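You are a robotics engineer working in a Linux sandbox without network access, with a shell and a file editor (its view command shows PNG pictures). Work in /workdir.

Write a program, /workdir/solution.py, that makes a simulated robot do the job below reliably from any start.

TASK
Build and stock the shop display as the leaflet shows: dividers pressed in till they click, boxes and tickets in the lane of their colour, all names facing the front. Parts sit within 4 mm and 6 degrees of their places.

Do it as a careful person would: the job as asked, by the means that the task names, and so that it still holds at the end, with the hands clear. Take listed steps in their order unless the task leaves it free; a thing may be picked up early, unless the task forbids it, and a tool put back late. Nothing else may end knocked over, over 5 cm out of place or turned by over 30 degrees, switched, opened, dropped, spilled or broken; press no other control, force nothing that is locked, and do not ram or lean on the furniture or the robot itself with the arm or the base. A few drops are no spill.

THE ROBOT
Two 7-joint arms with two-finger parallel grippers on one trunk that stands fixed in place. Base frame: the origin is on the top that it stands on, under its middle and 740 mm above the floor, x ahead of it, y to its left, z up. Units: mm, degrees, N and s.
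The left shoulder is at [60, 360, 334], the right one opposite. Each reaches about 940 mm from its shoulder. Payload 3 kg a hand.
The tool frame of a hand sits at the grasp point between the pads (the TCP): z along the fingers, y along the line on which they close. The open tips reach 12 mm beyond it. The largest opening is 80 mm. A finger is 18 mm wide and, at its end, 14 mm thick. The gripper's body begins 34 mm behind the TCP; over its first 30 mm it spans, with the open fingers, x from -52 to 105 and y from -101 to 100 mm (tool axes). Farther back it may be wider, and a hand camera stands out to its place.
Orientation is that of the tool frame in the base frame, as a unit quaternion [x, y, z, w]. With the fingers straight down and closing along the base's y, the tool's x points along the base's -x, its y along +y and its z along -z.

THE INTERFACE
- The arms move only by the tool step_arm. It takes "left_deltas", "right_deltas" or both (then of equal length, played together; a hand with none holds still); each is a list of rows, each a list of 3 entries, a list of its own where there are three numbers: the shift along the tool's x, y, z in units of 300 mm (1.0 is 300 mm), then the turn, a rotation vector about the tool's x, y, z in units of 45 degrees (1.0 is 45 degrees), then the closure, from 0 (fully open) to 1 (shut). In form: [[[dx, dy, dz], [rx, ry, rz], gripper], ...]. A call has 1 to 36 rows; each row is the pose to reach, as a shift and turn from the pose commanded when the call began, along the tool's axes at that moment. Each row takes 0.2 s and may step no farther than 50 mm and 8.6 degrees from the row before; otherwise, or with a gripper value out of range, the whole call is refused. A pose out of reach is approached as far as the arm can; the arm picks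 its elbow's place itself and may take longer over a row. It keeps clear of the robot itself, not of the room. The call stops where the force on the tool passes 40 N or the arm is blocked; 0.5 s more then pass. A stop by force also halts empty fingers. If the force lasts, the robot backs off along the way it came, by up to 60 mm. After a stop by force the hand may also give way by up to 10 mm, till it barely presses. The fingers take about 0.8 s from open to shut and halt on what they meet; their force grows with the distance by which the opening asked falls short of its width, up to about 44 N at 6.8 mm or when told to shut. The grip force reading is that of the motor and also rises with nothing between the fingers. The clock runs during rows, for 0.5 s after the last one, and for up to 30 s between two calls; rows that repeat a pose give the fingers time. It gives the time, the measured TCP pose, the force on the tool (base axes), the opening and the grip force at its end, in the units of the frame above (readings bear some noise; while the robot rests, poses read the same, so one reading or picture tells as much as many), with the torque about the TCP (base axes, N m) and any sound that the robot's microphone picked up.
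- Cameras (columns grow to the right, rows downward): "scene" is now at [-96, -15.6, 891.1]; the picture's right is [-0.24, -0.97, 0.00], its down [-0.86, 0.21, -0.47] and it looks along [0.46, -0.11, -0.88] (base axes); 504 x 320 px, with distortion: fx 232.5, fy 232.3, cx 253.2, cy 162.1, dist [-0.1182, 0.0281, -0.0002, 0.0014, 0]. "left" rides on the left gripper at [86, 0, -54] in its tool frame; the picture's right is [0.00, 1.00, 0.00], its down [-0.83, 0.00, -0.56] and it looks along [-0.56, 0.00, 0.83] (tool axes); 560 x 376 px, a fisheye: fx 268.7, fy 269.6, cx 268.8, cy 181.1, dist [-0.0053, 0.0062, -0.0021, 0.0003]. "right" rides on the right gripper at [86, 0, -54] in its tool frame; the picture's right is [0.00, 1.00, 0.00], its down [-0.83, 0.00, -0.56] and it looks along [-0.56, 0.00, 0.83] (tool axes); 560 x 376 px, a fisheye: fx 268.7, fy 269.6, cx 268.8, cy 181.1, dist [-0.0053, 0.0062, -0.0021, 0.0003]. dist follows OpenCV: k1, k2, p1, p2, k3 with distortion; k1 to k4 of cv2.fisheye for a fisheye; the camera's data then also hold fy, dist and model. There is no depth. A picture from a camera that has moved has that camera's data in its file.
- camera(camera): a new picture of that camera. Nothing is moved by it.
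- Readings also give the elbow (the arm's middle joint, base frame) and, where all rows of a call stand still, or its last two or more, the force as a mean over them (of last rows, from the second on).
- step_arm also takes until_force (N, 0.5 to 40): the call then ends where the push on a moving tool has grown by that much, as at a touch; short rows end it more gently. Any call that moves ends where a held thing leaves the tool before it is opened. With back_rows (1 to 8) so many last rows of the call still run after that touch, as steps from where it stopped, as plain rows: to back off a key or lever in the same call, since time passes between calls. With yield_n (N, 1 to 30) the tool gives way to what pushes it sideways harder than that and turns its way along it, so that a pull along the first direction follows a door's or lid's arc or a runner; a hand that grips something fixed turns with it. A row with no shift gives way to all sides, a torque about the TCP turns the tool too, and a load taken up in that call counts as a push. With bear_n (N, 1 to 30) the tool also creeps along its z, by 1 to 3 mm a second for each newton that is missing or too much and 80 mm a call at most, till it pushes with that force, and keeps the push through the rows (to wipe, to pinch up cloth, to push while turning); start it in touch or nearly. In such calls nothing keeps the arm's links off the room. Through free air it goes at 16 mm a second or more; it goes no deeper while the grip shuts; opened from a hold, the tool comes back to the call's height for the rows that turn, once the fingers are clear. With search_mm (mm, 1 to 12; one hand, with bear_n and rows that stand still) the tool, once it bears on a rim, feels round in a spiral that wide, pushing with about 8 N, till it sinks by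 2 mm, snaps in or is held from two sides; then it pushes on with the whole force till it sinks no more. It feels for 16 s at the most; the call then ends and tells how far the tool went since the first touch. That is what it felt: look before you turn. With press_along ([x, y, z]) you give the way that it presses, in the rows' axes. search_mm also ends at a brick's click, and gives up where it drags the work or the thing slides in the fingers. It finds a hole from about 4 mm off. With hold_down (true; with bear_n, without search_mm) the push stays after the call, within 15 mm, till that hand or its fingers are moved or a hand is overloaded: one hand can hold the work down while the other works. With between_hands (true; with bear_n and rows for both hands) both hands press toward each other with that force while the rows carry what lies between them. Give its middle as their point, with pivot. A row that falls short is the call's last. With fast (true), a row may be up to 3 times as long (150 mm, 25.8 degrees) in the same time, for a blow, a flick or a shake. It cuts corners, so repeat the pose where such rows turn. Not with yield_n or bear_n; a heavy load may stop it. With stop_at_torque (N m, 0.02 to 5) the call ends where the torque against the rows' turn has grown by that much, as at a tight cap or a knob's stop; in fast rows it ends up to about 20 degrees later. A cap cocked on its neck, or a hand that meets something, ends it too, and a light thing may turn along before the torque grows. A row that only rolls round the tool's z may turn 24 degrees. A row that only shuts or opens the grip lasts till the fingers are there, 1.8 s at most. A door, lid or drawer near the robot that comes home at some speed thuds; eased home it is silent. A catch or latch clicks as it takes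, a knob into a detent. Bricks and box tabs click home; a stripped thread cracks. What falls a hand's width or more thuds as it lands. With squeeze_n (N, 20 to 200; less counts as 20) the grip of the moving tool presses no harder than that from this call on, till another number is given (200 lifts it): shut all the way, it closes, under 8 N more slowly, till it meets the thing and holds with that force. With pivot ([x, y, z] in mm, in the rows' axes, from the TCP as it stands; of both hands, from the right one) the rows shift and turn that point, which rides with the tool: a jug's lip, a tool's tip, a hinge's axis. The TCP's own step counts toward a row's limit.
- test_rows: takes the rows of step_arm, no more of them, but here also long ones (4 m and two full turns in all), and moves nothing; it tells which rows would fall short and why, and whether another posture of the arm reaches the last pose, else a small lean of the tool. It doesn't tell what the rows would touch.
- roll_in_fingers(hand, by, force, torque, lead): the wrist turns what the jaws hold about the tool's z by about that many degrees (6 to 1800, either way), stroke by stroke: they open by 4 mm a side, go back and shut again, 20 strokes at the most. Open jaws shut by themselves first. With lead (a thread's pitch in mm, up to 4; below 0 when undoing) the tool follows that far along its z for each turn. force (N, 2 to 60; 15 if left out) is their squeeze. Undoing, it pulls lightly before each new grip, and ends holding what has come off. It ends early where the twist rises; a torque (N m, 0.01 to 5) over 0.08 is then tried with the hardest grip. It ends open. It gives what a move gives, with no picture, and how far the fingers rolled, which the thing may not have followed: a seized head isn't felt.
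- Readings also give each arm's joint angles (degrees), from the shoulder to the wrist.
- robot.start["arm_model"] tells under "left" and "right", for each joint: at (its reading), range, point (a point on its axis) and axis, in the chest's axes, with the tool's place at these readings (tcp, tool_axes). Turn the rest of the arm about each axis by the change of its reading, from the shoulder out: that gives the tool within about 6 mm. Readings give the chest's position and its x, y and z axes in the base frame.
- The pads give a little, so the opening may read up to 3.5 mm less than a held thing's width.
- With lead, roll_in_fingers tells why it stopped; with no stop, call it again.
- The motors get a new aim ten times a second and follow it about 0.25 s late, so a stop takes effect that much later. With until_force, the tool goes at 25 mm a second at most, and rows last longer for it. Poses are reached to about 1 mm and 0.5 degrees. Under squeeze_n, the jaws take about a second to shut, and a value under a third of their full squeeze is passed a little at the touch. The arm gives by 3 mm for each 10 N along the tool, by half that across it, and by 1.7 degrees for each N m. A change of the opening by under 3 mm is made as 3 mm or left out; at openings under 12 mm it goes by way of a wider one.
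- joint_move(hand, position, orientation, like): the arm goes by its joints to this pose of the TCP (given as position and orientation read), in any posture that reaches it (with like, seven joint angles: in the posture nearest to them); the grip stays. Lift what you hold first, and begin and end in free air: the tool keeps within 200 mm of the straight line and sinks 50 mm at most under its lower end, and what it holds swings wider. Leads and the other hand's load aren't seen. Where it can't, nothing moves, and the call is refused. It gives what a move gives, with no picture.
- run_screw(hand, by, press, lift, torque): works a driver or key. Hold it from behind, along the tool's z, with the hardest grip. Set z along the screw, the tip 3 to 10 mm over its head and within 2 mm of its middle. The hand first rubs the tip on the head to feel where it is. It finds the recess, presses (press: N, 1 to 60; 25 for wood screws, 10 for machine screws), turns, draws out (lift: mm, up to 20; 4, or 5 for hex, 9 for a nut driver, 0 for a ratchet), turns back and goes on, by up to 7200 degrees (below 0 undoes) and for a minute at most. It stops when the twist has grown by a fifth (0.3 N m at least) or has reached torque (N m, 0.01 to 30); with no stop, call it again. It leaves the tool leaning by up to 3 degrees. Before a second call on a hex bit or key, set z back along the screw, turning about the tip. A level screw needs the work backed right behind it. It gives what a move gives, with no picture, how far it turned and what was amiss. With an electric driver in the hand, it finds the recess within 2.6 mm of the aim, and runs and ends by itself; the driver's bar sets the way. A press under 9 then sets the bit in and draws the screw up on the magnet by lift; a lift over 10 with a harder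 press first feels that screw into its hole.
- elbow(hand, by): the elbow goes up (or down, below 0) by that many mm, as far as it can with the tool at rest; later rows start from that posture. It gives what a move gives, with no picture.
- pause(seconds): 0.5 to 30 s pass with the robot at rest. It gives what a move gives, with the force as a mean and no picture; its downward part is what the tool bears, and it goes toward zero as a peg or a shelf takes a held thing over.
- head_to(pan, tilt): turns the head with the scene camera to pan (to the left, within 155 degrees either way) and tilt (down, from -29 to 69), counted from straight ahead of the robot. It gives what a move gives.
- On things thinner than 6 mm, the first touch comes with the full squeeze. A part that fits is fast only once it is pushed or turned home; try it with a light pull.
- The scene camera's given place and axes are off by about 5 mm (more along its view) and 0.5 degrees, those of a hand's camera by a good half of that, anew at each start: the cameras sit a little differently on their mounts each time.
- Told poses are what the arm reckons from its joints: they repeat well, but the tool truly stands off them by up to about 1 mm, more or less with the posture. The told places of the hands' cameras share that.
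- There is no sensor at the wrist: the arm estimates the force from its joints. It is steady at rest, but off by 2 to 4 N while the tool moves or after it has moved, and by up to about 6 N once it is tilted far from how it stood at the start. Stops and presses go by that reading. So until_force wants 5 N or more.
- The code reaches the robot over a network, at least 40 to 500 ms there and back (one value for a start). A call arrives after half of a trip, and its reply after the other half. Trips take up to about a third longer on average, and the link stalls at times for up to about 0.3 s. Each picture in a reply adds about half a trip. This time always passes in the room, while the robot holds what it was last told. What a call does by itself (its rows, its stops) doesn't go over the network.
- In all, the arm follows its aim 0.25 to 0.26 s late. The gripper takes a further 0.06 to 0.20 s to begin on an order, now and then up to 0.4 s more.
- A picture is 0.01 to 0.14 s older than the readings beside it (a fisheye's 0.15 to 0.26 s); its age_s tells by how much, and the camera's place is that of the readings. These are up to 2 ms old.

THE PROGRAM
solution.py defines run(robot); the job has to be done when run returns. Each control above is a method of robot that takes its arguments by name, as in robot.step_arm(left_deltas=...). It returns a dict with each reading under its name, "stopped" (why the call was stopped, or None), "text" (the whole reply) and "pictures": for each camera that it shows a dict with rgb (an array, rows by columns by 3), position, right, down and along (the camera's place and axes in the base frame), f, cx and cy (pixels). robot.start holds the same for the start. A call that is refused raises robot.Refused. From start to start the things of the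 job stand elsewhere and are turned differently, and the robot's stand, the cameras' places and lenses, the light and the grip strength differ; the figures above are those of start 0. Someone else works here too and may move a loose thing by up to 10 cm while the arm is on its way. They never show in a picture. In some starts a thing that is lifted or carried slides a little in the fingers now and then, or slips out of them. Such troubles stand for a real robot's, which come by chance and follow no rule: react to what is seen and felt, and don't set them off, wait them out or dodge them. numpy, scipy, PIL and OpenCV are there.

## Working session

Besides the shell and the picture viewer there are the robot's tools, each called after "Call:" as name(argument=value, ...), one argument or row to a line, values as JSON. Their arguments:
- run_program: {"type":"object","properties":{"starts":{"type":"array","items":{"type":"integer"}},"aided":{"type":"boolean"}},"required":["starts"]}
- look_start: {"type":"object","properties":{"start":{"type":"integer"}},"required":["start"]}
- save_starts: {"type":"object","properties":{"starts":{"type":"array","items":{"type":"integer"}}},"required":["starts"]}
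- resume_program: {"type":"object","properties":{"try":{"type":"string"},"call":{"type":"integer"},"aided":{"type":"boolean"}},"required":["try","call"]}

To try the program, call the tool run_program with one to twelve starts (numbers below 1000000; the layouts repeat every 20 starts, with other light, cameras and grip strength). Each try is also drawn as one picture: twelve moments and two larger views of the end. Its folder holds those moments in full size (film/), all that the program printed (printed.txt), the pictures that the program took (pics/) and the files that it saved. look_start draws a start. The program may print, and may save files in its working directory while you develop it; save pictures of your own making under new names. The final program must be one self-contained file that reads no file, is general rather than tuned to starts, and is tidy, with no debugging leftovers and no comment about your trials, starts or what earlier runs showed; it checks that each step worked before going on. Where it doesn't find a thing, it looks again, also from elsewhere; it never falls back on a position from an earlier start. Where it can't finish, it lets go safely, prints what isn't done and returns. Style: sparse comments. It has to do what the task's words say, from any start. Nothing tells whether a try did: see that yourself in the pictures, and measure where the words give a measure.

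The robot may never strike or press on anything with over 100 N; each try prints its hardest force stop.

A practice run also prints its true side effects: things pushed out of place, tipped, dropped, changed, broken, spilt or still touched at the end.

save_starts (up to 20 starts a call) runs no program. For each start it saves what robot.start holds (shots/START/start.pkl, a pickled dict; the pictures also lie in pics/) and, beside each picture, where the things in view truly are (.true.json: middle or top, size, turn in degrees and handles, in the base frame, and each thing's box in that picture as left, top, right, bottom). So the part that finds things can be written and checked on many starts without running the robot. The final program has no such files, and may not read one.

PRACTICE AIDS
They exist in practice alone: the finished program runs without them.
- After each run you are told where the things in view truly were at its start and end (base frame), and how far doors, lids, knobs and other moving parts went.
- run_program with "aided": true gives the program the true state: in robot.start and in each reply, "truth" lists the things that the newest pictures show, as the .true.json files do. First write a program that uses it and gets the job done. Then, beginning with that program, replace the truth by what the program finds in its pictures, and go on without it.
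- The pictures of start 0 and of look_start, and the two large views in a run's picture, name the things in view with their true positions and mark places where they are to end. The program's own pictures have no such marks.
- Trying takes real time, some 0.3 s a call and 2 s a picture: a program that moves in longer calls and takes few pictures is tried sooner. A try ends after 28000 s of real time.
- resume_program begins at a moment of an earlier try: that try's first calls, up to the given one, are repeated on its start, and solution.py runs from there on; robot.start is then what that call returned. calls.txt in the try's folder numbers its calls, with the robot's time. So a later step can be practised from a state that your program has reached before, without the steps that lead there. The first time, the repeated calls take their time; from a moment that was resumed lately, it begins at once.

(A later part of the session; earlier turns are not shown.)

```bash
cd /workdir && cat src/b_vision.py
```

```text
class Thing:
    def __init__(self, kind, T, colour=None, shape=None):
        self.kind, self.shape, self.pose = kind, shape or SHAPES[kind], T
        self.colour = colour or kind
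        self.quality = self.seen = self.evidence = self.inside = self.plain = 0.0
        self.placed = self.handled = self.studied = False

    def at(self, T):
        return Thing(self.kind, T, self.colour, self.shape)

    @property
    def middle(self):
        return carry(self.pose, self.shape.middle)

    @property
    def upright(self):
        return self.pose[2, 2] > 0.985

    @property
    def flat(self):
        return np.abs(self.pose[2, :3]).max() > 0.9995

    @property
    def heights(self):
        z = carry(self.pose, self.shape.at)[:, 2]
        return z.min(), z.max()

    def distance(self, points):
        return self.shape.distance(carry(inv(self.pose), points))

    def sits_at(self, T, within):
        return (np.linalg.norm(self.middle - self.at(T).middle) < within
                and np.linalg.norm(rotvec(self.pose @ inv(T))) < 5)

    def __str__(self):
        return self.kind if self.colour == self.kind else f'{self.colour} {self.kind}'


# ---------------------------------------------------------------- pictures

def ramp(x, lo, hi):
    return np.clip((x - lo) / (hi - lo), 0, 1)


def sample(image, uv):
    flat = np.ascontiguousarray(uv, np.float32).reshape(-1, 2)
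    padded = np.resize(flat, (len(flat) // 1024 + 1, 1024, 2))
    out = cv2.remap(image, padded, None, cv2.INTER_LINEAR)
    return out.reshape(-1, *image.shape[2:])[:len(flat)].reshape(uv.shape[:-1] + image.shape[2:])


# The lanes' colours against grey: red over green and blue over green.
TINTS = {'teal': (-1, 0), 'orange': (0.6, -0.8), 'purple': (0.5, 0.85)}


class View:
    def __init__(self, picture, arm=None):
        self.arm, self.rgb = arm, picture['rgb']
        axes = np.array([picture['right'], picture['down'], picture['along']]).T
        self.told = pose(picture['position'], Rotation.from_matrix(axes).as_matrix())
        self.focal = np.array([picture['f'], picture['fy']])
        self.centre = np.array([picture['cx'], picture['cy']])
        self.dist, self.fisheye = picture['dist'], picture['model'] == 'fisheye'
        soft = cv2.GaussianBlur(self.rgb.astype(np.float32), (0, 0), 0.7)
        self.tone = np.log(soft + 40)
        r, g, b = np.log(soft + 4).transpose(2, 0, 1)
        self.hue = np.dstack([r - g, b - g, (r + g + b) / 3])
        self.open = np.pad(np.ones(np.subtract(r.shape, 10), np.float32), 5)
        self.maps = {}
        if arm:
            rows, columns = np.indices(r.shape)
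            palm = [block(-19, 20, y, y + 20, -64, -33) for y in range(-100, 100, 20)]
            self.open *= np.hypot(columns - self.centre[0], rows - self.centre[1]) < 280
            self.open *= 1 - self.cover(palm + fingers(arm.opening, 1.0), arm.tool, 2)

    def camera(self):
        return self.told @ self.arm.mount_error if self.arm else self.told

    def lens(self, p):
        k = self.dist
        r = np.hypot(p[..., 0], p[..., 1]) + 1e-9
        if self.fisheye:
            t = np.minimum(np.arctan2(r, p[..., 2]), 1.6)
            bent = t * np.polyval([k[3], k[2], k[1], k[0], 1], t * t)
        else:
            t = r / np.maximum(p[..., 2], 1)
            bent = t * np.polyval([k[4], k[1], k[0], 1], t * t)
        return p[..., :2] * (bent / r)[..., None] * self.focal + self.centre

    def project(self, points):
        return self.lens(carry(inv(self.camera()), points))

    def cover(self, prisms, T, grow):
        mask = np.zeros(self.open.shape, np.uint8)
        t = np.linspace(0, 1, 9)[:, None, None]
        for p in prisms:
            a, b = p.corners[np.array(p.edges)[:, :2].T]
            uv = self.project(carry(T, (a + t * (b - a)).reshape(-1, 3)))
            cv2.fillConvexPoly(mask, cv2.convexHull(np.round(uv).astype(np.int32)), 1)
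        return cv2.dilate(mask, np.ones((2 * grow + 1,) * 2, np.uint8))

    def shows(self, points, others):
        seen = sample(self.open, self.project(points)) > 0.99
        for thing in others:
            back = inv(thing.pose)
            seen &= ~thing.shape.hides(carry(back, self.camera()[:3, 3]), carry(back, points))
        return seen

    def wood(self):
        if self.arm and self.arm.wood is not None:
            return self.arm.wood
        return np.median(self.hue[self.open > 0, :2], 0) + (0.18, -0.3)

    def likeness(self, colour):
        """How much each pixel looks like that colour, judged against the board's wood."""
        if colour not in self.maps:
            u, v = (self.hue[..., :2] - self.wood()).transpose(2, 0, 1)
            light = self.hue[..., 2]
            if colour == 'wood':
                like = ramp(-np.hypot(u, v), -0.16, -0.1)
            elif colour == 'header':
                like = ramp(u, 0.3, 0.6) * ramp(v, 0.1, 0.25)
            elif colour == 'teal':
                like = ramp(-u, 0.42, 0.6)
            elif colour == 'orange':
                like = ramp(u - v, 0.25, 0.45) * ramp(-v, 0.05, 0.2)
            elif colour == 'purple':
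                like = ramp(v + 0.5 * u, 0.45, 0.62) * ramp(v - u, 0.25, 0.4)
            elif colour == 'panel':
                like = ramp(u + 0.4 * v, 0.02, 0.1) * ramp(v, 0.13, 0.22) * ramp(u - v, -0.5, -0.38)
            else:
                around = cv2.morphologyEx(light, cv2.MORPH_CLOSE, np.ones((35, 35), np.uint8))
                dull = ramp(-np.hypot(u + 0.15, v - 0.3), -0.5, -0.35)
                if colour == 'rail':
                    grey = ramp(-np.hypot(u + 0.2, v - 0.37), -0.16, -0.09) * ramp(u + v, 0.07, 0.13)
                    like = np.maximum(grey, ramp(around - light, 0.3, 0.7) * dull)
                else:
                    like = (ramp(v - 0.5 * u, 0.09, 0.18) * ramp(-np.abs(u + 0.45 * v), -0.13, -0.07)
                            * ramp(light - around, -0.9, -0.6) * dull)
            self.maps[colour] = like.astype(np.float32)
        return self.maps[colour]

    def ink(self, colour, uv, seen):
        """How far the print hides a part's own colour at these pixels."""
        if colour == 'panel':
            return sample(self.likeness('header'), uv)
        tint = sample(self.hue, uv)[:, :2] - self.wood() - (-0.2, 0.37)
        depth = tint @ unit(np.array(TINTS[colour]))
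        return 1 - ramp(depth / max(np.percentile(depth[seen], 85), 0.4), 0.25, 0.85)

    def votes(self, colour, others):
        """For or against a part of that colour at each pixel; neither where a known thing accounts for it."""
        like = np.maximum(self.likeness(colour), self.likeness('header') * (colour == 'panel'))
        like = cv2.morphologyEx(like, cv2.MORPH_CLOSE, np.ones((9, 9), np.uint8))
        pro, con = like * self.open, (1 - like) * self.open
        for thing in others:
            con *= 1 - self.cover(thing.shape.prisms, thing.pose, 1)
            if thing.kind == 'base':
                lanes = {c: self.cover(lane(y), thing.pose, 2) for c, y in LANES.items()}
                plate = self.cover(BASE.prisms, thing.pose, 2) > sum(lanes.values()) * (colour == 'divider')
                pro *= 1 - lanes.get(colour, plate | (self.cover([LABEL], thing.pose, 3) > 0))
            elif colour not in LANES or colour == thing.colour:
                pro *= 1 - self.cover(thing.shape.prisms, thing.pose, 2)
        return cv2.GaussianBlur(pro - con, (0, 0), 1.5)


class Edges:
    """The edges of a thing that a view should show, and the picture's profile across them."""

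    def __init__(self, view, thing, others, reach):
        shape, T = thing.shape, thing.pose
        eye = carry(inv(T), view.camera()[:3, 3])
        facing = ((eye - shape.at) * shape.faces).sum(-1) > 0
        clipped = thing.kind == 'ticket' and abs(T[2, 0]) < 0.3 and thing.heights[0] < BOARD + 5
        k = np.flatnonzero(facing.any(0) & (carry(T, shape.at)[:, 2] > (BOARD + 13 if clipped else -np.inf)))
        k = k[view.shows(carry(T, shape.at[k]), [thing] + others)]
        self.view, self.at = view, shape.at[k]
        self.outline = (shape.convex & ~facing.all(0))[k]
        self.uv = view.project(carry(T, self.at))
        along = view.project(carry(T, self.at + shape.along[k])) - self.uv
        self.length = np.linalg.norm(along, axis=1)
        along = unit(along)
        out = view.project(carry(T, self.at + 0.3 * shape.faces[:, k].sum(0))) - self.uv
        self.normal = along[:, ::-1] * (-1, 1)
        self.normal *= np.where((self.normal * out).sum(1) < 0, -1, 1)[:, None]
        self.steps = np.arange(-reach, reach + 0.1, 0.5)
        self.across = self.uv[:, None] + self.steps[:, None] * self.normal[:, None]
        strip = sum(sample(view.tone, self.across + s * along[:, None]) for s in (-1.5, 0, 1.5)) / 3
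        self.strength = np.linalg.norm(np.gradient(strip, 0.5, axis=1), axis=2) * sample(view.open, self.across)

    def response(self, colour):
        response = self.strength / (self.strength + 0.08)
        if colour != 'base':
            like = self.view.likeness(colour)
            step = 1.5 * self.normal[:, None]
            leaving = sample(like, self.across - step) - sample(like, self.across + step)
            response = response + 0.7 * self.outline[:, None] * leaving
        return response

    def nearest(self, within):
        """The offset of the strongest edge nearby, and its weight."""
        s = self.strength
        peak = (s[:, 1:-1] >= s[:, 2:]) & (s[:, 1:-1] > s[:, :-2])
        score = peak * s[:, 1:-1] * np.exp(-0.5 * (self.steps[1:-1] / (0.6 * within)) ** 2)
        j, i = score.argmax(1) + 1, np.arange(len(s))
        a, b, c = s[i, j - 1], s[i, j], s[i, j + 1]
        offset = self.steps[j] + np.clip(0.25 * (a - c) / (a - 2 * b + c - 1e-9), -0.5, 0.5)
        return offset, peak.any(1) * ramp(b, 0.02, 0.12) * np.minimum(self.length, 1)

    def rates(self, T, moves, camera=False):
        """Pixels that each edge shifts by, for each small move of the thing or the camera."""
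        back = inv(self.view.camera())
        return np.array([((self.view.lens(carry(inv(M) @ back @ T if camera else back @ T @ M, self.at))
                           - self.uv) * self.normal).sum(1) for M in moves]).T


def best_offset(rates, response):
    rng = np.random.default_rng(0)
    best, rows = np.zeros((1, rates.shape[1])), np.arange(len(rates))
    for scale, blur in ((1.0, 4.0), (0.4, 2.5), (0.15, 1.2), (0.06, 0.7)):
        x = np.r_[best, best[rng.integers(len(best), size=1000)] + scale * rng.normal(size=(1000, best.shape[1]))]
        column = np.clip(np.round(2 * x @ rates.T).astype(int) + response.shape[1] // 2, 0, response.shape[1] - 1)
        score = gaussian_filter1d(response, blur, axis=1)[rows, column].mean(1) - 0.003 * (x ** 2).sum(1)
        best = x[np.argsort(-score)[:12]]
    return best[0]


def fit(thing, views, others, freedom, searches=1, calibrate=None):
    """Moves a copy of the thing onto the edges in the views. Each row of freedom is a likely twist."""
    freedom = np.diag(freedom) if np.ndim(freedom) == 1 else freedom
    thing = thing.at(thing.pose)
    moves = [twist(0.1 * row) for row in freedom]
    mounting = np.diag([3, 3, 3, 0.4, 0.4, 0.4])
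    drift = np.zeros(len(moves) + (6 if calibrate else 0))
    for within in [None] * searches + [2.5, 1.8, 1.3, 1.3]:
        edges = [Edges(view, thing, others, 3 if within else 28) for view in views]
        edges = [e for e in edges if len(e.at)]
        if sum(len(e.at) for e in edges) < 12:
            return thing
        rates = 10 * np.concatenate([e.rates(thing.pose, moves) for e in edges])
        if calibrate:
            rates = np.c_[rates, 10 * np.concatenate(
                [e.rates(thing.pose, [twist(0.1 * row) for row in mounting], True) for e in edges])]
        if within:
            offset, weight = np.concatenate([e.nearest(within) for e in edges], axis=1)
            x = np.zeros(len(drift))
            for _ in range(6):
                w = weight / (1 + ((offset - rates @ x) / (0.5 * within)) ** 2) ** 2
                x = np.linalg.solve(rates.T @ (rates * w[:, None]) + np.eye(len(x)), rates.T @ (w * offset) - drift)
        else:
            every = len(rates) // 700 + 1
            x = best_offset(rates[::every], np.concatenate([e.response(thing.colour) for e in edges])[::every])
        drift += x
        thing.pose = thing.pose @ twist(x[:len(moves)] @ freedom)
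        if calibrate:
            calibrate.mount_error = calibrate.mount_error @ twist(x[len(moves):] @ mounting)
    length = np.concatenate([np.minimum(e.length, 1) for e in edges])
    outline = length * np.concatenate([e.outline for e in edges])
    miss = offset - rates @ x
    # Each view may be off by a pixel or so as a whole.
    for e, k in zip(edges, np.split(np.arange(len(miss)), np.cumsum([len(e.at) for e in edges]))):
        pull = e.normal.T * weight[k] / (1 + miss[k] ** 2 / 2)
        miss[k] -= e.normal @ np.linalg.solve(pull @ e.normal + 2 * np.eye(2), pull @ miss[k]) * (len(edges) > 1)
    hit = (np.abs(miss) < 1.0) * ramp(weight / (length + 1e-9), 0, 0.3)
    thing.seen = outline.sum()
    thing.quality = hit @ outline / (thing.seen + 5)
    thing.evidence = (hit - 0.4) @ length
    if thing.kind != 'base':
        inside = np.concatenate([sample(e.view.likeness(thing.colour), e.uv - 2 * e.normal) for e in edges])
        thing.inside = inside @ outline / (thing.seen + 1e-9)
        thing.quality *= ramp(thing.inside, 0, 0.45)
    return thing


def standing(kind, colour, views, others, lo, hi, count):
    """Upright poses on the board where the views agree on the thing's colour, and not around it."""
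    shape, cell = SHAPES[kind], 2.0
    levels = shape.hi[2] * np.array([0.3, 0.6, 0.9])
    xs, ys = (np.arange(lo[k], hi[k], cell) for k in (0, 1))
    points = grid(xs, ys, BOARD + levels)
    votes, counts = 0, 0
    for view in views:
        free = view.open.copy()
        for thing in others:
            free *= 1 - view.cover(thing.shape.prisms, thing.pose, 1)
        both = sample(np.dstack([free * (2 * view.likeness(colour) - 1), free]), view.project(points))
        votes, counts = votes + both[:, 0], counts + both[:, 1]
    votes = (votes / (counts + 0.7)).reshape(len(xs), len(ys), -1).astype(np.float32)
    rest = pose(-shape.middle * (1, 1, 0))
    half = int(np.linalg.norm((shape.hi - shape.lo)[:2]) / 2 / cell) + 6
    span = cell * np.arange(-half, half + 1)
    gap = shape.distance(carry(inv(rest), grid(span, span, levels))).reshape(len(span), len(span), -1)
    inner, rim = ramp(-gap, -1, 0.5), (gap > 4) & (gap < 10)
    kernel = (inner / inner.sum() - 0.6 * rim / rim.sum()).astype(np.float32)
    yaws = np.arange(0, 360 if kind == 'divider' else 180, 180 // (half + 4))
    scores = []
    for yaw in yaws:
        turned = cv2.warpAffine(kernel, cv2.getRotationMatrix2D((half, half), int(yaw), 1), kernel.shape[:2])
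        turned = turned.reshape(kernel.shape)
        scores.append(sum(cv2.filter2D(votes[..., k], -1, turned[..., k], borderType=cv2.BORDER_REPLICATE)
                          for k in range(len(levels))))
    best, turn = np.max(scores, 0), yaws[np.argmax(scores, 0)]
    found = []
    while len(found) < count and best.max() > 0.28:
        i, j = np.unravel_index(best.argmax(), best.shape)
        found.append(Thing(kind, pose((xs[i], ys[j], BOARD), rot(Z * turn[i, j])) @ rest, colour))
        cv2.circle(best, (int(j), int(i)), 10, -1, -1)
    return found


def skin(shape, step):
    """Points on the faces of a shape's bounds, with normals as long as the area that each stands for."""
    size = shape.hi - shape.lo
    points, normals = [], []
    for (k, axis), sign in product(enumerate((X, Y, Z)), (-1, 1)):
        cells = np.where(axis, 1, np.ceil(size / step))
        at = shape.lo + (grid(*map(np.arange, cells)) + 0.5) * size / cells
        at = at[shape.distance(at) < 3] + sign * axis * size / 2
        points += list(at - shape.middle)
        normals += [sign * axis * size.prod() / size[k] / cells.prod()] * len(at)
    return np.array(points), np.array(normals)


def tumbled(kind, colour, views, others, furniture, lo, hi, count):
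    """Poses, any way up, in which the thing's outline covers most of its colour and little else."""
    shape, rng = SHAPES[kind], np.random.default_rng(0)
    at, normals = skin(shape, np.sqrt((shape.hi - shape.lo) @ np.roll(shape.hi - shape.lo, 1) / 45))
    maps = [view.votes(colour, others) for view in views]

    def score(turns, middles):
        R = turns.as_matrix().transpose(0, 2, 1)
        middles[:, 2] = np.maximum(middles[:, 2], -(at @ R)[..., 2].min(1))
        points = at @ R + middles[:, None]
        return sum((np.maximum((unit(view.camera()[:3, 3] - points) * (normals @ R)).sum(-1), 0)
                    * sample(votes, view.project(points))).sum(1) for view, votes in zip(views, maps))

    seeds = grid(np.arange(lo[0], hi[0], 5), np.arange(lo[1], hi[1], 5), np.arange(3, 100, 7))
    agreed = np.mean([sample(cv2.blur(votes, (9, 9)), view.project(seeds)) for view, votes in zip(views, maps)], 0)
    remote = seeds[:, 2] + np.linalg.norm(seeds[:, :2] - (lo + hi)[:2] / 2, axis=1)
    seeds, agreed = seeds[agreed > 0.2], (agreed / (1 + remote / 400))[agreed > 0.2]
    agreed[np.any([thing.distance(seeds) < 0 for thing in others + furniture], 0)] = 0
    found = []
    while len(found) < count and agreed.max(initial=0) > 0.12:
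        seed = seeds[agreed.argmax()]
        turns = Rotation.from_quat(rng.normal(size=(3000, 4)))
        turns = Rotation.concatenate([turns[:1500], Rotation.from_rotvec(rng.uniform(0, 7, (1500, 1)) * Z)
                                      * Rotation.create_group('O')[rng.integers(24, size=1500)]])
        middles = seed + rng.normal(size=(3000, 3)) * (0.35 * shape.radius, 0.35 * shape.radius, 5)
        for keep, scale in ((80, 1), (50, 0.8), (30, 0.6), (20, 0.4), (10, 0.25), (5, 0.15)):
            best = np.resize(np.argsort(-score(turns, middles))[:keep], 1000)
            noise = scale * rng.normal(size=(2, 1000, 3)) * (np.arange(1000) >= keep)[:, None]
            turns = Rotation.from_rotvec(8 / shape.radius * noise[0]) * turns[best]
            middles = middles[best] + 5 * noise[1]
        k = score(turns, middles).argmax()
        found.append(Thing(kind, pose(middles[k], turns[k].as_matrix()) @ pose(-shape.middle), colour))
        agreed[(found[-1].distance(seeds) < 10) | (np.linalg.norm(seeds - seed, axis=1) < 25)] = 0
    return found


STANDING = {'box': [4, 4, 0.7, 0.5, 0.5, 8], 'ticket': [3, 3, 0.5, 0.3, 0.5, 6], 'divider': [4, 3, 0.7, 2, 0.3, 3],
            'rail': [3, 5, 0.7, 0.3, 1, 2], 'panel': [4, 5, 0.7, 0.3, 3, 2]}
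# What is printed on the parts: how much of each patch is inked, and where it lies.
PRINT = {'box': [(1.0, block(-14, -12, -19.5, 19.5, 23.8, 50.2)), (0.35, block(-14, -12, -18, 18, 57, 63.5)),
                 (0.9, block(12, 14, -18.5, 18.5, 4.5, 27)), (0.15, block(12, 14, -19, 19, 33, 66)),
                 (0.35, block(-2.2, 2.2, -19, 19, 71, 73))]
         + [(0.8, block(-14, -12, y - 2.5, y + 2.5, 11.4, 16.4)) for y in (-13.8, -4.6, 4.6, 13.8)],
         'ticket': [(1.0, block(-2, -1, -16, 16, 21, 34.5)), (0.3, block(-2, -1, -14, 14, 13.5, 19))],
         'panel': [(1.0, block(-3, -1, -91, 91, 112, 152))]}


def twists_about(point, axes, sizes):
    """Shifts along and turns about three axes through a point."""
    rows = np.diag(np.asarray(sizes, float)).reshape(6, 2, 3) @ axes.T
    rows[:, 0] -= np.cross(np.radians(rows[:, 1]), point)
    return rows.reshape(6, 6)


def looseness(thing):
    """The twists by which a thing at rest may be off its supposed pose."""
    if thing.upright:
        return np.diag(STANDING[thing.kind])
    sizes = [4, 4, 0.7, 0.5, 0.5, 5] if thing.flat else [4, 4, 3, 4, 4, 5]
    return twists_about(thing.shape.middle, thing.pose[:3, :3].T, sizes)


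def flips(thing):
    return [thing.pose @ twist(np.r_[0, 0, 0, v], thing.shape.middle) for v in (0 * Z, 180 * X, 180 * Z, 180 * Y)]


def laid_flat(thing, broad=False):
    """The thing as it would rest on its lowest face, or on a broad one, on the board or the table."""
    axes = thing.pose[:3, :3].T[[np.argmin(thing.shape.hi - thing.shape.lo)] if broad else ...]
    up = max(np.r_[axes, -axes], key=lambda axis: axis[2])
    thing = thing.at(twist(np.r_[0, 0, 0, unit(np.cross(up, Z)) * angle(up, Z)], thing.middle) @ thing.pose)
    low = thing.heights[0]
    return thing.at(shifted(thing.pose, Z * (BOARD * (low > BOARD / 2) - low)))


def read_print(thing, views, others):
    """Turns a symmetric thing the way its print shows; also tells how plain that is, from 0 to 1."""
    shape, step = thing.shape, thing.shape.radius / 40
    at, normals = skin(shape, step)
    inner = ((np.abs(at) < shape.hi - shape.middle - 2) | (normals != 0)).all(1)
    at, normals = carry(thing.pose, at[inner] + shape.middle), unit(normals[inner]) @ thing.pose[:3, :3].T
    weight, ink = 1e-9, 0
    for view in views:
        sight = view.camera()[:3, 3] - at
        w = (ramp((unit(sight) * normals).sum(1), 0.15, 0.6) * ramp(step / np.linalg.norm(sight, axis=1), 0.001, 0.006)
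             * view.shows(at, others) * (at[:, 2] > BOARD + 13 * thing.upright))
        if w.any():
            weight, ink = weight + w, ink + w * view.ink(thing.colour, view.project(at), w > 0)
    poses = flips(thing)
    if thing.kind == 'ticket':
        poses += flips(thing.at(thing.pose @ twist(np.r_[0, 0, 0, 90 * X], shape.middle)))
    prints = np.array([sum(level * (Shape([patch]).distance(carry(inv(T), at)) < 0) for level, patch in PRINT[thing.kind])
                       for T in poses])
    misfit = (np.minimum(weight, 1) * (prints - ink / weight) ** 2).sum(1) - 25 * np.array([T[2, 2] for T in poses])
    best = misfit.argmin()
    difference = (np.minimum(weight, 1) * (prints - prints[best]) ** 2).sum(1)
    rivals = [k for k, T in enumerate(poses) if k != best and (T[2, 2] > 0.9 or poses[best][2, 2] < 0.9)]
    thing.pose = poses[best]
    return ((misfit - misfit[best]) / (difference + 60))[rivals].min()


def settle(guess, views, others):
    """Fits a thing from a rough pose, whichever way round; plain tells how sure that is."""
    kind, handled = guess.kind, guess.handled
    if guess.upright and abs(guess.pose[2, 3] - BOARD) < 7:
        guess = laid_flat(guess)
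    ways = [guess.pose] if kind in PRINT else flips(guess)[::2 if guess.upright else 1]
    fits = [fit(Thing(kind, T, guess.colour), views, others, looseness(guess), 2) for T in ways]
    if kind == 'rail' and guess.upright:
        framed = (fit(Thing(kind, T, shape=FRAMED_RAIL), views, others, looseness(guess), 2) for T in ways)
        fits = [b if b.evidence > a.evidence and abs(skew(b.pose, others[0].pose)) < 2 else a
                for a, b in zip(fits, framed)]
    best, *rest = sorted(fits, key=lambda t: -t.evidence)
    if kind == 'ticket' and guess.upright and handled:
        leaning = max((fit(best.at(best.pose @ twist(np.r_[0, 0, 0, lean * Y], 25 * Z)), views, others, looseness(best))
                       for lean in (8, -8)), key=lambda t: t.evidence)
        best = leaning if leaning.evidence > 1.15 * best.evidence else best
    flat = laid_flat(best)
    on_edge = kind == 'ticket' and np.abs(best.pose[2, 1:3]).max() > 0.96
    if (not guess.upright and np.linalg.norm(flat.middle - best.middle) < 5
            and (on_edge or np.abs(best.pose[2, :3]).max() > 0.99)):
        flat = fit(flat, views, others, looseness(flat) / 2)
        best = flat if on_edge or flat.evidence > 0.85 * best.evidence else best
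    if rest:
        best.plain = (best.evidence - rest[0].evidence) / max(best.evidence, 60) * (best.evidence > 0)
    return best


def sift(found, others, furniture, count):
    """The best fits that are clear of each other and of known things, and no pictures on the leaflet."""
    kept = []
    for thing in sorted(found, key=lambda t: -t.quality - 0.12 * t.upright):
        core = carry(thing.pose, (thing.shape.at + thing.shape.middle) / 2)
        if (thing.quality > (0.4 if thing.kind == 'ticket' and thing.upright else 0.5)
                and all((other.distance(core) < 0).mean() < 0.05 for other in others + kept)
                and all(np.median(other.distance(core)) > 9 for other in furniture)):
            kept.append(thing)
    return kept[:count]


def detect(kind, colour, views, others, furniture, lo, hi, count):
    found = [settle(guess, views, others) for guess in standing(kind, colour, views, others, lo, hi, count + 3)]
    sure = [thing for thing in sift(found, others, furniture, count) if thing.quality > 0.75]
    if len(sure) < count:
        found += [settle(guess, views, others + sure)
                  for guess in tumbled(kind, colour, views, others + sure, furniture, lo, hi, count - len(sure) + 3)]
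    return sift(found, others, furniture, count)


def spot_base(view):
    """The base's rough pose, from its three coloured lanes."""
    places = grid(np.arange(150, 600, 4), np.arange(-350, 350, 4), [BOARD])
    best = (0.6, None)
    for yaw in range(-45, 46, 5):
        R = rot(Z * yaw)
        shares = []
        for colour, lane in LANES.items():
            tops = np.array([(x, lane + y, 21 if x < -6 else 44) for x in (-35, -20, 5, 20, 35) for y in (-18, 0, 18)])
            shares.append(sample(view.likeness(colour), view.project(places[:, None] + tops @ R.T)).mean(1))
        score = np.mean(shares, 0) * (np.min(shares, 0) > 0.4) - abs(yaw) / 1000
        if score.max() > best[0]:
            best = score.max(), pose(places[score > score.max() - 0.03].mean(0), R)
    return best[1]
```

```bash
cd /workdir && cat src/c_arm.py src/d_plan.py | head -c 29000
```

```text
# ---------------------------------------------------------------- arms

UPPER_ARM, FOREARM, FLANGE = 327, 393, 207


class Arm:
    def __init__(self, robot, name):
        self.robot, self.name = robot, name
        self.side = 1 if name == 'left' else -1
        self.shoulder = np.array([60.0, 360 * self.side, 334])
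        self.home = self.aloft(135 if name == 'left' else 0)
        self.limit = -215 if name == 'left' else -360
        self.mount_error, self.wood, self.base = np.eye(4), None, None
        self.load, self.hold, self.width, self.origin = None, None, 0, None
        self.heard = ''
        self.read(robot.start)
        self.aim = self.tool
        self.asked = min(self.opening, 80.0)

    def read(self, reply):
        name = self.name
        self.tool = pose(reply[name + '_position'], Rotation.from_quat(reply[name + '_orientation']).as_matrix())
        self.force = np.array(reply[name + '_contact_force'])
        self.opening, self.sag = reply[name + '_grip_width'], abs(reply[name + '_joint angles'][2])
        self.heard += ' '.join(line for line in reply['text'].split('\n') if line.startswith('heard'))

    def bearing(self, T):
        x, y, _ = backed(T, FLANGE)[:3, 3] - self.shoulder
        return np.degrees(np.arctan2(y, x))

    def split(self, T):
        """The tool's lean, its turn, and the turn's distance from the middle of the wrist's range."""
        axis = cross(-Z, T[:3, 2])
        lean = unit(axis) * np.degrees(np.arctan2(np.linalg.norm(axis), -T[2, 2]))
        middle = self.bearing(T) - 45 * self.side
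        off = (heading(rot(-lean) @ T[:3, :3]) - middle + 180) % 360 - 180
        return lean, middle + off, off

    def stretch(self, T):
        flange = backed(T, FLANGE)[:3, 3] - self.shoulder
        out = unit(flange * (1, 1, 0))
        return np.linalg.norm(flange - 88 * unit(out - (out @ T[:3, 2]) * T[:3, 2]))

    def roll(self, T):
        """How far the last joint is from the middle of its range, with the elbow straight up."""
        flange = backed(T, FLANGE)[:3, 3] - self.shoulder
        hinge = unit(cross(Z, flange))
        for _ in range(3):
            wrist = flange - 88 * cross(T[:3, 2], hinge)
            far = np.clip(np.linalg.norm(wrist), 100, 715)
            dip = 12 + np.degrees(np.arccos((far ** 2 + FOREARM ** 2 - UPPER_ARM ** 2) / (2 * far * FOREARM)))
            hinge = unit(cross(rot(dip * unit(cross(Z, wrist))) @ wrist, T[:3, 2]))
        rough = self.split(T)[2]
        roll = np.degrees(np.arctan2(-hinge @ T[:3, 0], hinge @ T[:3, 1])) + 45 * self.side
        return max(abs(rough), abs(rough + (roll - rough + 180) % 360 - 180))

    def reaches(self, T):
        return (T[2, 2] < -0.25 and T[1, 3] * self.side > self.limit and 220 < self.stretch(T) < 705
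                and self.roll(T) < 155)

    def strain(self, T):
        return max(0, self.roll(T) - 125) / 20 + self.stretch(T) / 400

    def outward(self, T):
        """The pose, moved away from the shoulder if the elbow cannot fold that far."""
        for _ in range(30):
            if self.stretch(T) > 220:
                break
            T = shifted(T, 6 * unit((T[:3, 3] - self.shoulder) * (1, 1, 0)))
        return T

    def aloft(self, bearing, off=0.0):
        """An upright pose at the shoulder's height, in that direction from it."""
        return pose(self.shoulder + rot(Z * bearing) @ (430, 0, -14), hand_turn(bearing - 45 * self.side + off))

    def above(self, T):
        """The pose aloft that is nearest to T and clear of the wall."""
        bearing = np.clip(self.bearing(T), -60 if self.side > 0 else -20, 60)
        return self.aloft(bearing, np.clip(self.split(T)[2], -140, 140))

    def line(self, A, B, step=35.0, turn=7.5):
        (lean0, yaw0, _), (lean1, yaw1, _) = self.split(A), self.split(B)
        d = B[:3, 3] - A[:3, 3]
        n = int(np.ceil(max(1, np.linalg.norm(d) / step,
                            np.hypot(np.linalg.norm(lean1 - lean0), yaw1 - yaw0) / turn)))
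        return [pose(A[:3, 3] + d * t, rot(lean0 + (lean1 - lean0) * t) @ hand_turn(yaw0 + (yaw1 - yaw0) * t))
                for t in np.arange(1, n + 1) / n]

    def through(self, goals, step=35.0, turn=7.5):
        return [T for A, B in pairwise([self.aim, *goals]) for T in self.line(A, B, step, turn)]

    def rows(self, path):
        back, rows, turn = inv(self.aim), [], np.zeros(3)
        for D in (back @ T for T in path):
            v = rotvec(D)
            turn = min(v, v - 360 * unit(v), key=lambda w: np.linalg.norm(w - turn))
            rows.append([list(D[:3, 3] / 300), list(turn / 45), float(1 - self.asked / 80)])
        return {self.name + '_deltas': rows}

    def manages(self, goals):
        """Asks the robot whether the arm gets through these poses."""
        path = self.through(goals, 200, 45)
        try:
            return 'short' not in self.robot.test_rows(**self.rows(path))['text']
        except self.robot.Refused:
            return False

    def play(self, path, touching=False, **options):
        """Runs through the poses; True if the guard on the force ended the move."""
        while path:
            back = inv(self.aim)
            n = next((k for k, T in enumerate(path[:36]) if np.linalg.norm(rotvec(back @ T)) > 165), 36)
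            part, path = path[:n], path[n:]
            reply = self.robot.step_arm(**self.rows(part), **options)
            self.read(reply)
            start, self.aim = self.aim, part[-1]
            miss = self.tool[:3, 3] - self.aim[:3, 3]
            lean = rotvec(self.tool @ inv(self.aim))
            if reply['stopped']:
                self.aim = self.tool
                if 'until_force' in options and 'the force on the tool' in reply['stopped']:
                    return True
                raise (Blocked if 'blocked' in reply['stopped'] else Trouble)(reply['stopped'].split(';')[0])
            if touching:
                if 'out of reach' in reply['text']:
                    self.aim = self.tool
                    break
                continue
            if np.linalg.norm(miss) > 5 or np.linalg.norm(lean) > 3:
                self.aim = self.tool
                raise Blocked(f'the {self.name} arm fell short')
            # Rows count from the commanded pose, which is only known through the readings.
            gain = min(1.0, 0.4 + np.linalg.norm(self.aim[:3, 3] - start[:3, 3]) / 300)
            self.aim = pose(self.aim[:3, 3] + gain * miss, rot(0.3 * lean) @ self.aim[:3, :3])
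        return False

    def move(self, *goals, step=35.0, **options):
        return self.play(self.through([T for goal in goals for T in (goal, goal)], step), **options)

    def swing(self, T):
        """Goes by the joints, into the posture with the elbow straight up."""
        if abs(self.bearing(T) - self.bearing(self.aim)) > 105:
            self.swing(self.aloft((self.bearing(T) + self.bearing(self.aim)) / 2))
        like = [-self.side * self.bearing(T), 0, 0, 140, 0, 45, self.side * self.split(T)[2] - 45]
        try:
            reply = self.robot.joint_move(hand=self.name, position=list(T[:3, 3]), like=like,
                                          orientation=list(Rotation.from_matrix(T[:3, :3]).as_quat()))
        except self.robot.Refused:
            raise Blocked(f'the {self.name} arm cannot swing round') from None
        self.read(reply)
        self.aim = self.tool if reply['stopped'] else T
        if reply['stopped']:
            raise Blocked(reply['stopped'].split(';')[0])

    def grip(self, opening, **options):
        self.asked = opening
        self.play([self.aim] * 2, touching=True, **options)

    def holds(self):
        return self.opening > max(self.width - 4, 1.5)

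    def look(self):
        return View(self.robot.camera(camera=self.name)['pictures'][self.name], self)


# ---------------------------------------------------------------- planning

class Grip:
    """A way to hold a part: the tool's pose in the part's frame, and the width between the pads.

    The part is let go `drop` above its seat; the fingers go `sink` deeper than planned, down to the table.
    """

    def __init__(self, point, closing, approach, width, cost, drop=0.0, sink=0.0):
        self.pose = pose(point, np.c_[np.cross(closing, approach), closing, approach])
        self.width, self.cost, self.drop, self.sink = width, cost, drop, sink


def grips(axis, width, points, tilts, cost=0.0, lead=0.0, back=0.0, up=Z):
    """Grips that close along an axis, best first. A lead toward the camera brings a long part's end into view."""
    return [Grip(point + lead * np.cross(up, flip * axis) + back * rot(axis * tilt) @ up, flip * axis,
                 rot(axis * tilt) @ -up, width, cost + min(0.5 * i + 0.3 * j, 3))
            for i, point in enumerate(points) for j, tilt in enumerate(tilts) for flip in (1, -1)]


def pinches(axis, width, points, down, rise=0.0, tilt=0.0):
    """Grips across the edges of a flat part; the points lie in its lower face, and one edge may rise on its pad."""
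    R = rot(np.cross(axis, down) * np.degrees(np.arcsin(rise / width))) @ rot(axis * tilt)
    closing, approach = R @ axis, R @ down
    tip = (14 + abs(rise) / 2) * approach - 9 * np.sign(tilt) * np.cross(closing, approach)
    return [Grip(point - tip, flip * closing, approach, round(np.sqrt(width ** 2 - rise ** 2)),
                 ROUGH + 0.3 * i + abs(rise) / 2 + abs(tilt) / 10, sink=2.3)
            for i, point in enumerate(np.array(points, float)) for flip in (1, -1)]


def body_room(shape, grip):
    body = Shape(hand(0).prisms[:len(BODY)])
    return body.distance(carry(inv(grip.pose), shape.at)).min()


@lru_cache(None)
def hands_room(first, second):
    """The room between two hands that share a part, as they come, shut and go."""
    return min(hand(a.width + gap).distance(carry(inv(a.pose) @ backed(b.pose, back), hand(b.width + gap).at)).min()
               for a, b in ((first, second), (second, first)) for gap, back in ((0, 0), (16, 0), (16, 25), (16, 50)))


# A grip that costs this much only serves to bring a part to where it can be taken better.
ROUGH = 6
TILTS = (0, 15, -15, 30, -30, 45, -45, 60, -60)
ROUND = (90, -90, 68, -68, 112, -112, 45, -45, 135, -135, 158, -158)
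RAIL_POINTS = (54, -54, 68, -68, 42, -42, 14, -14, 0)
ASKEW = (15, 26, 36, 45)
CIRCLE = (0, 22, -22) + ROUND + (180,)
GRIPS = {
    'divider': (grips(Y, 4, [(24, 0, 53)], (30, 20, 40, 10, 50, 0, -15, -30))
                + grips(Y, 4, [(-27, 0, 30), (-27, 0, 10)], ROUND, ROUGH)
                + grips(Y, 4, [(28, 0, 52), (0, 0, 42), (-27, 0, 32), (27, 0, 11)], CIRCLE, ROUGH + 2, back=5)
                + [g for s in (1, -1) for x, width in ((-27, 48), (-10, 54), (-50.5, 25), (50.5, 38.5))
                   for rise, tilt in product((0, 13, -13), (0, 18, -18, 34, -34))
                   for g in pinches(Z, width, [(x, 2 * s, width / 2)], s * Y, rise, tilt)]),
    'rail': (grips(X, 4, [(0, 0, 36.5)], TILTS[:5], lead=9) + grips(X, 4, [(0, 0, 33)], TILTS[:7], 2)
             + grips(X, 4, [(0, 54, 33), (0, -54, 33), (0, 75, 33), (0, -75, 33)], TILTS[:7], ROUGH)
             + pinches(Z, 34, [(2, y, 17) for y in RAIL_POINTS], X)
             + pinches(rot(19.3 * Y) @ Z, 36, [(-7.6, y, 18.4) for y in RAIL_POINTS], rot(19.3 * Y) @ -X)),
    'panel': (grips(X, 4, [(0, 0, 145)], TILTS[:5], lead=10)
              + grips(X, 4, [(0, y, z) for z in (143, 22) for y in (0, 78, -78)], CIRCLE, ROUGH)),
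    'box': (grips(X, 26, [(0, 0, 63)], TILTS) + grips(Y, 46, [(0, 0, 63)], TILTS, 1.5)
            + [g for axis, width in ((X, 26), (Y, 46))
               for g in grips(axis, width, [(0, 0, 22), (0, 0, 12), (0, 0, 34)], ROUND, ROUGH, back=5)]),
    'ticket': (grips(Y, 40, [(0, 0, 34)], TILTS + (52, -52), ROUGH)
               + grips(Y, 40, [(0, 0, 8)], ROUND, ROUGH + 2, back=7)
               + grips(Y, 40, [(0, 0, 31), (0, 0, 19)], ROUND[:8], ROUGH + 3, back=8)
               + grips(Z, 38, [(0, 12, 19), (0, -12, 19)], ROUND[:10], ROUGH + 4, back=8, up=Y)
               + grips(X, 3, [(0, 0, 19)], CIRCLE, ROUGH + 4, back=18)
               + [g for s in (1, -1) for g in pinches(Y, 40, [(1.5 * s, 0, 19), (1.5 * s, 0, 11)], s * X)
                  + pinches(Z, 38, [(1.5 * s, 0, 19)], s * X)])}
# In its pocket a ticket leaves room for the fingertips only at its top: it drops the last bit.
GRIPS['ticket'] += [Grip((x, 0, 32) + 12 * rot(Y * tilt) @ Z, flip * Y, rot(Y * tilt) @ -Z, 40, cost - flip, 7.5)
                    for x, tilt, cost in ((-1.5, -14, 1.5), (-1.5, -20, 1.7), (-1.5, -30, 2), (-3.5, -8, 2.5))
                    for flip in (1, -1)]
GRIPS = {kind: [g for g in some if body_room(SHAPES[kind], g) > 0] for kind, some in GRIPS.items()}
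HOVER = {'divider': 50, 'rail': 45, 'panel': 75, 'box': 62, 'ticket': 36}


@dataclass(eq=False)
class Move:
    """One hand's share of a carry: how it holds the thing, from where and to where.

    The hand may take a slanting plate with its pads `askew` by some degrees; they square it up as it rises.
    """
    arm: Arm
    thing: Thing
    grip: Grip
    opening: float
    cost: float
    start: np.ndarray = None
    target: np.ndarray = None
    final: bool = False
    handed: bool = False
    askew: float = 0.0

    def taking(self, T):
        return T @ self.grip.pose @ pose(R=rot(X * self.askew))


def straddles(move, opening):
    """Whether the open hand comes down round the thing without touching it."""
    tools = [inv(move.start) @ raised(move.taking(move.start), height) for height in (0, 8, 16, 24)]
    return all(min(move.thing.shape.distance(carry(T, hand(opening).at)).min(),
                   hand(opening).distance(carry(inv(T), move.thing.shape.at)).min()) > 1.5 for T in tools)


class Bench:
    """What is known about the table."""

    def __init__(self, arms):
        self.base, self.things, self.holders, self.furniture, self.barred = None, [], [], [], []
        self.fixed = [Thing('pole', np.eye(4))] + [
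            Thing('column', pose(arm.shoulder * (1, 1, 0), rot(X * 90))) for arm in arms]
        self.phantoms, self.touched = [], set()
        self.cells = grid(np.arange(-160, 161, 4.0), np.arange(-440, 441, 4.0), [0])
        self.bare = np.zeros(len(self.cells))

    def lay_out(self, T):
        self.base, self.furniture = Thing('base', T), [Thing('furniture', T), Thing('board', T)]

    def move_base(self, change):
        for thing in [self.base] + [t for t in self.things if t.placed]:
            thing.pose = change @ thing.pose

    def others(self, *things):
        return [t for t in [self.base] + self.things if t not in things]

    def loose(self, kind, colour):
        return [t for t in self.things if (t.kind, t.colour) == (kind, colour) and not t.placed]

    def missing(self, kind, colour):
        return KIT[kind, colour] - sum((t.kind, t.colour) == (kind, colour) for t in self.things)

    def note_bare(self, view):
        uv = view.project(carry(self.base.pose, self.cells))
        self.bare = np.maximum(self.bare, sample(cv2.erode(view.likeness('wood') * view.open, None), uv))

    def note_holder(self, thing):
        """A thin part that is found standing square on the board stands in a holder."""
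        kind, base = thing.kind + ' holder', self.base.pose
        if (kind in SHAPES and not thing.handled and thing.upright and thing.pose[2, 3] < BOARD + 4
                and abs(skew(thing.pose, base)) < 10):
            if thing.kind == 'ticket':
                thing.pose = twist(np.r_[0, 0, 0, -skew(thing.pose, base) * Z], thing.middle) @ thing.pose
            place = pose(at_height(thing.pose, BOARD)[:3, 3], base[:3, :3])
            known = [h for h in self.holders if np.linalg.norm(h.pose - place) < 30 or h.kind == kind == 'panel holder']
            if not known:
                self.holders.append(Thing(kind, place))
            elif thing.kind != 'panel':
                known[0].pose = place

    def room(self, shape, T, without=()):
        """The distance from a shape at T to everything else, up to 25 mm."""
        points, back = carry(T, shape.at), inv(T)
        room = min(25, points[:, 2].min() + 1)
        for thing in self.fixed + self.furniture + self.barred + self.holders + self.others(*without):
            if thing.shape.distance(carry(inv(thing.pose) @ T, shape.middle)) > shape.radius + 25:
                continue
            for body, at in ((thing.shape, carry(inv(thing.pose), points)),
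                             (shape, carry(back @ thing.pose, thing.shape.at))):
                near = at[((at > body.lo - 25) & (at < body.hi + 25)).all(1)]
                if len(near):
                    room = min(room, body.distance(near).min())
        return room

    def hand_room(self, thing, tool, opening):
        """The room for a hand that comes down on the thing."""
        room = 25
        for height in (0, 20, 50, 90):
            room = min(room, self.room(hand(opening), raised(tool, height), [thing]))
            if room < 0:
                break
        return room

    def paths(self, arm, start, goal, opening, load=None, hold=None):
        """Ways up, across at the lowest safe height, and down. Where it is tight, the hand turns in the open."""
        def room(T):
            free = self.room(hand(round(opening / 4) * 4 + 4), T, [load])
            return min(free, self.room(load.shape, T @ inv(hold), [load])) if load else free

        def clear(poses, margin, ease):
            return all(room(T) > (min(margin, ends) if np.linalg.norm(places - T[:2, 3], axis=1).min() < ease else margin)
                       for A, B in pairwise(poses) for T in arm.line(A, B, 25))

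        low, high = sorted((start[2, 3], goal[2, 3]))
        ends, places = min(room(start), room(goal)) - 1.5, np.array([start[:2, 3], goal[:2, 3]])
        over, under = np.arange(high, max(high, 340) + 1, 15), np.arange(low, high - 20, 20)
        detours = [[pose((self.base.middle[0] + 40, y, 0), T[:3, :3]) for T, y in zip((start, goal), ys)]
                   for ys in ((), [places[:, 1].mean()] * 2, places[:, 1])]
        # A load may slide down in the fingers, so it first gets more room below.
        tiers = [(12, 0, 18)] * bool(load) + [(12, 0, 0), (4, 0, 0), (4, 80, 0)]
        for (margin, ease, sag), via, heights in product(tiers, detours, (over, under)):
            for height in heights:
                corners = [at_height(T, height) for T in (start, *via, goal)]
                across = [arm.outward(T) for T in corners[:1] + [
                    T for A, B in pairwise(corners) for T in arm.line(A, B, 70, 30)]]
                if (all(clear([shifted(T, -Z * dip) for T in across], margin, ease) for dip in {0, sag})
                        and clear([start, across[0]], margin, np.inf) and clear([across[-1], goal], margin, np.inf)):
                    yield across[:1] + across + across[-1:] + [goal, goal]
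                    break

    def vantage(self, arm, target, yaw, down, distance):
        """A pose from which the hand's camera sees the target, as near to the wished one as can be."""
        changes = grid([0, 20, -20, 45, -45, 90, -90], [0, 10, -10, 20, -20], [0, 40, 80, -30])
        screens = [t for t in self.things if t.kind == 'panel' and t.distance(target) > 10]
        for turn, dip, back in sorted(changes, key=lambda c: np.abs(c) @ (1, 1.5, 0.5)):
            T = aimed(target, yaw + turn, down + dip, distance + back)
            sight = np.linspace(target, (T @ MOUNT)[:3, 3], 60)
            if (arm.reaches(T) and arm.stretch(T) > 228 and self.room(hand(80), T) > 15
                    and (distance > 200 or all(t.distance(sight).min() > 3 for t in screens))):
                return T
        return None

    def spots(self, thing, near, margins):
        """Bare places on the board for a thing to stand in, with each margin in turn, nearest first."""
        taken = self.cells[self.bare < 0.5]
        places = [pose((x, y, 0), rot(Z * yaw))
                  for x, y, yaw in grid(range(-100, 101, 25), range(-330, 331, 30), range(0, 360, 30))]
        places.sort(key=lambda T: np.linalg.norm(carry(self.base.pose, T[:3, 3]) - near))
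        for margin, T in product(margins, places):
            if not (np.abs(carry(inv(T), taken)[:, :2]) < thing.shape.hi[:2] + margin).all(1).any():
                T = self.base.pose @ T
                if all(self.room(thing.shape, shifted(T, Z * z), [thing]) > 8 for z in (10, 45, 80, 115)):
                    yield T

    def stands(self, thing):
        """Where the thing can stand upright to be taken anew, nearest first."""
        if thing.kind in ('box', 'rail'):
            return self.spots(thing, thing.middle, [12])
        free = [h.pose for h in self.holders if h.kind == thing.kind + ' holder'
                and all(np.linalg.norm((t.pose - h.pose)[:3, 3]) > 15 for t in self.others(thing))]
        return [T @ pose(R=rot(Z * yaw)) for T in sorted(free, key=lambda T: np.linalg.norm(T[:3, 3] - thing.middle))
                for yaw in (0, 180)]


class Planner:
    """A plan is a list of moves. Between two of them the thing changes hands, or stands somewhere for a new grip."""

    def __init__(self, bench, arms):
        self.bench, self.arms = bench, arms
        self.doubts, self.swept = Counter(), []

    def effort(self, arm, grip, T):
        return grip.cost / 2 + self.doubts[arm, grip] + arm.strain(T @ grip.pose)

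    def takes(self, arm, thing, grip, start, rough):
        """The move with which the arm can take the thing from the start, if it can."""
        slant = np.degrees(np.arcsin(np.clip((start @ grip.pose)[2, 1], -1, 1)))
        for askew in [0] + [a for a in ASKEW if rough and grip.width < 5 and a < abs(slant) < a + 35]:
            move = Move(arm, thing, grip, 0, 0, start, askew=askew * np.sign(slant))
            tool, width = move.taking(start), grip.width + askew // 2
            if abs(tool[2, 1]) < 0.75 and arm.reaches(tool) and arm.reaches(arm.outward(raised(tool, 50))):
                room, opening = max((min(self.bench.hand_room(thing, tool, width + 2 * gap), gap - 2), width + 2 * gap)
                                    for gap in (10, 5))
                if room > 1.5 and (not askew or straddles(move, opening)):
                    cost = self.effort(arm, grip, start) - 0.5 * room + 3 * abs(tool[2, 1]) + askew / 10
                    return replace(move, opening=opening, cost=cost)
        return None

    def leaves(self, arm, thing, grip, goal, final):
        """The move with which the arm can leave the thing at the goal, if it can."""
        target = shifted(goal, Z * grip.drop * final)
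        tool = target @ grip.pose
        blind = thing.kind == 'ticket' and thing.plain < 0.25 and grip.pose[0, 0] > 0
        fitting = (grip.cost < ROUGH and not blind if final else not grip.sink) and self.doubts[arm, grip] < 2
        if fitting and arm.reaches(tool) and arm.reaches(raised(tool, HOVER[thing.kind])):
            room = self.bench.hand_room(thing, tool, grip.width + 10)
            if room > (0.8 if final else 3):
                cost = self.effort(arm, grip, goal) - 0.4 * min(room, 5)
                return Move(arm, thing, grip, grip.width + 16, cost, target=target, final=final)
        return None

    def beginnings(self, thing, start, rough):
        moves = (self.takes(arm, thing, grip, start, rough) for arm in self.arms for grip in GRIPS[thing.kind]
                 if (rough or grip.cost < ROUGH) and self.doubts[arm, grip] < 2)
        return list(filter(None, moves))

    def endings(self, thing, goal, final):
        moves = (self.leaves(arm, thing, grip, goal, final) for arm in self.arms for grip in GRIPS[thing.kind])
        return list(filter(None, moves))

    def direct(self, beginnings, goal, final):
        """Plans in which one hand carries the thing to the goal, best first."""
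        pairs = ((a, self.leaves(a.arm, a.thing, a.grip, goal, final)) for a in beginnings)
        moves = [replace(a, target=b.target, final=final, cost=a.cost + b.cost) for a, b in pairs if b]
        return ([move] for move in sorted(moves, key=lambda move: move.cost))

    def passing(self, beginnings, goal, final):
        """Plans in which one hand takes the thing and gives it to the other, best first."""
        endings = self.endings(beginnings[0].thing, goal, final) if beginnings else []
        pairs = [(a, b) for a, b in product(beginnings, endings)
                 if a.arm is not b.arm and 55 < angle(a.grip.pose[:3, 2], b.grip.pose[:3, 2]) < 125]
        for a, b in sorted(pairs, key=lambda pair: pair[0].cost + pair[1].cost):
            if hands_room(a.grip, b.grip) > 3.5:
                for T in islice(self.meetings(a.thing, {a.arm: a.grip, b.arm: b.grip}), 2):
                    yield [replace(a, target=T, handed=True), replace(b, start=T)]

    def meetings(self, thing, holds):
        """Poses in the air in which both hands can hold the thing, each leaning to its own side."""
        left, right = (holds[arm].pose for arm in self.arms)
        up, across = -unit(left[:3, 2] + right[:3, 2]), unit(right[:3, 2] - left[:3, 2])
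        turned = pose(R=np.array([np.cross(across, up), across, up])) @ pose(-(left + right)[:3, 3] / 2)
        middle = self.bench.base.middle[1]
        sides = sorted((190, 0, -190), key=lambda y: abs(middle + y - thing.middle[1]))
        for z, y, yaw in grid([130, 180, 230, 280], sides, [0, 30, -30]):
            T = pose((390, middle + y, z), rot(Z * yaw)) @ turned
            tools = [(arm, backed(T @ grip.pose, back)) for arm, grip in holds.items() for back in (0, 70)]
            if (all(arm.reaches(tool) and arm.roll(tool) < 130 for arm, tool in tools)
                    and all(self.bench.room(hand(64), tool, [thing]) > 20 for _, tool in tools)
                    and self.bench.room(thing.shape, T, [thing]) > 20):
                yield T

    def routes(self, thing, start, goal, way, stops):
        """Plans that begin in that way and stand the thing down so many times before the goal."""
        beginnings = self.beginnings(thing, start, stops > 0 or way != self.direct)
        if not stops:
            yield from way(beginnings, goal, True)
            return
        for stand in islice(self.bench.stands(thing), 60 if beginnings else 0):
            firsts = list(islice(way(beginnings, stand, False), 2))
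            for rest in islice(self.routes(thing, stand, goal, self.direct, stops - 1), 2 if firsts else 0):
                yield from (first + rest for first in firsts)

    def by_sliding(self, thing, *route):
        """Slides of the panel along its holder that make room for such a route, best first."""
        moves = []
        for panel in [t for t in self.bench.loose('panel', 'panel') if t.upright and t.distance(thing.middle) < 190]:
            start, beginnings = panel.pose, self.beginnings(panel, panel.pose, False)
            holder = next((h.pose for h in self.bench.holders if h.kind == 'panel holder'), start)
            for shift in (0, 50, -50, 75, -75, 100, -100, 115, 130):
                target = shifted(start, holder[:3, 1] * (shift - (start - holder)[:3, 3] @ holder[:3, 1]))
                if np.linalg.norm(target - start) < 20 or self.bench.room(PANEL, shifted(target, Z * 20), [panel]) < 3:
                    continue
                panel.pose = target
                after = next(self.routes(thing, thing.pose, *route), None)
                panel.pose = start
                for move, in islice(self.direct(beginnings, target, False), 2 if after else 0):
                    moves.append(replace(move, cost=sum(m.cost for m in after) + abs(shift) / 200))
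        return ([move] for move in sorted(moves, key=lambda move: move.cost))

    def prospect(self, thing, T, goal):
        """How well the thing could be taken on from lying at T; 1 or more if there is a plan."""
        beginnings = self.beginnings(thing, T, True)
        return min(len(beginnings) / 8, 0.9) + any(self.passing(beginnings, goal, True))

    def by_laying(self, thing, goal):
        """Carries that leave the thing lying flat on a bare spot, from where it can be taken better."""
        beginnings = [move for move in self.beginnings(thing, thing.pose, True) if move.grip.width > 5]
        flat = laid_flat(thing, True)
        stance = shifted(flat.pose, -flat.middle * (1, 1, 0) + Z * (4 - flat.heights[0]))
        for spot in islice(self.bench.spots(thing, thing.middle, (70, 30)), 0, 600 * bool(beginnings), 7):
            targets = [spot @ shifted(stance, Z * z) for z in (0, 7)]
            moves = [replace(move, target=T) for move, T in product(beginnings, targets)
                     if move.arm.reaches(T @ move.grip.pose)
                     and self.bench.hand_room(thing, T @ move.grip.pose, move.grip.width + 10) > 3]
            if moves and self.prospect(thing, spot @ shifted(stance, -4 * Z), goal) >= 1:
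                yield from ([move] for mov
```

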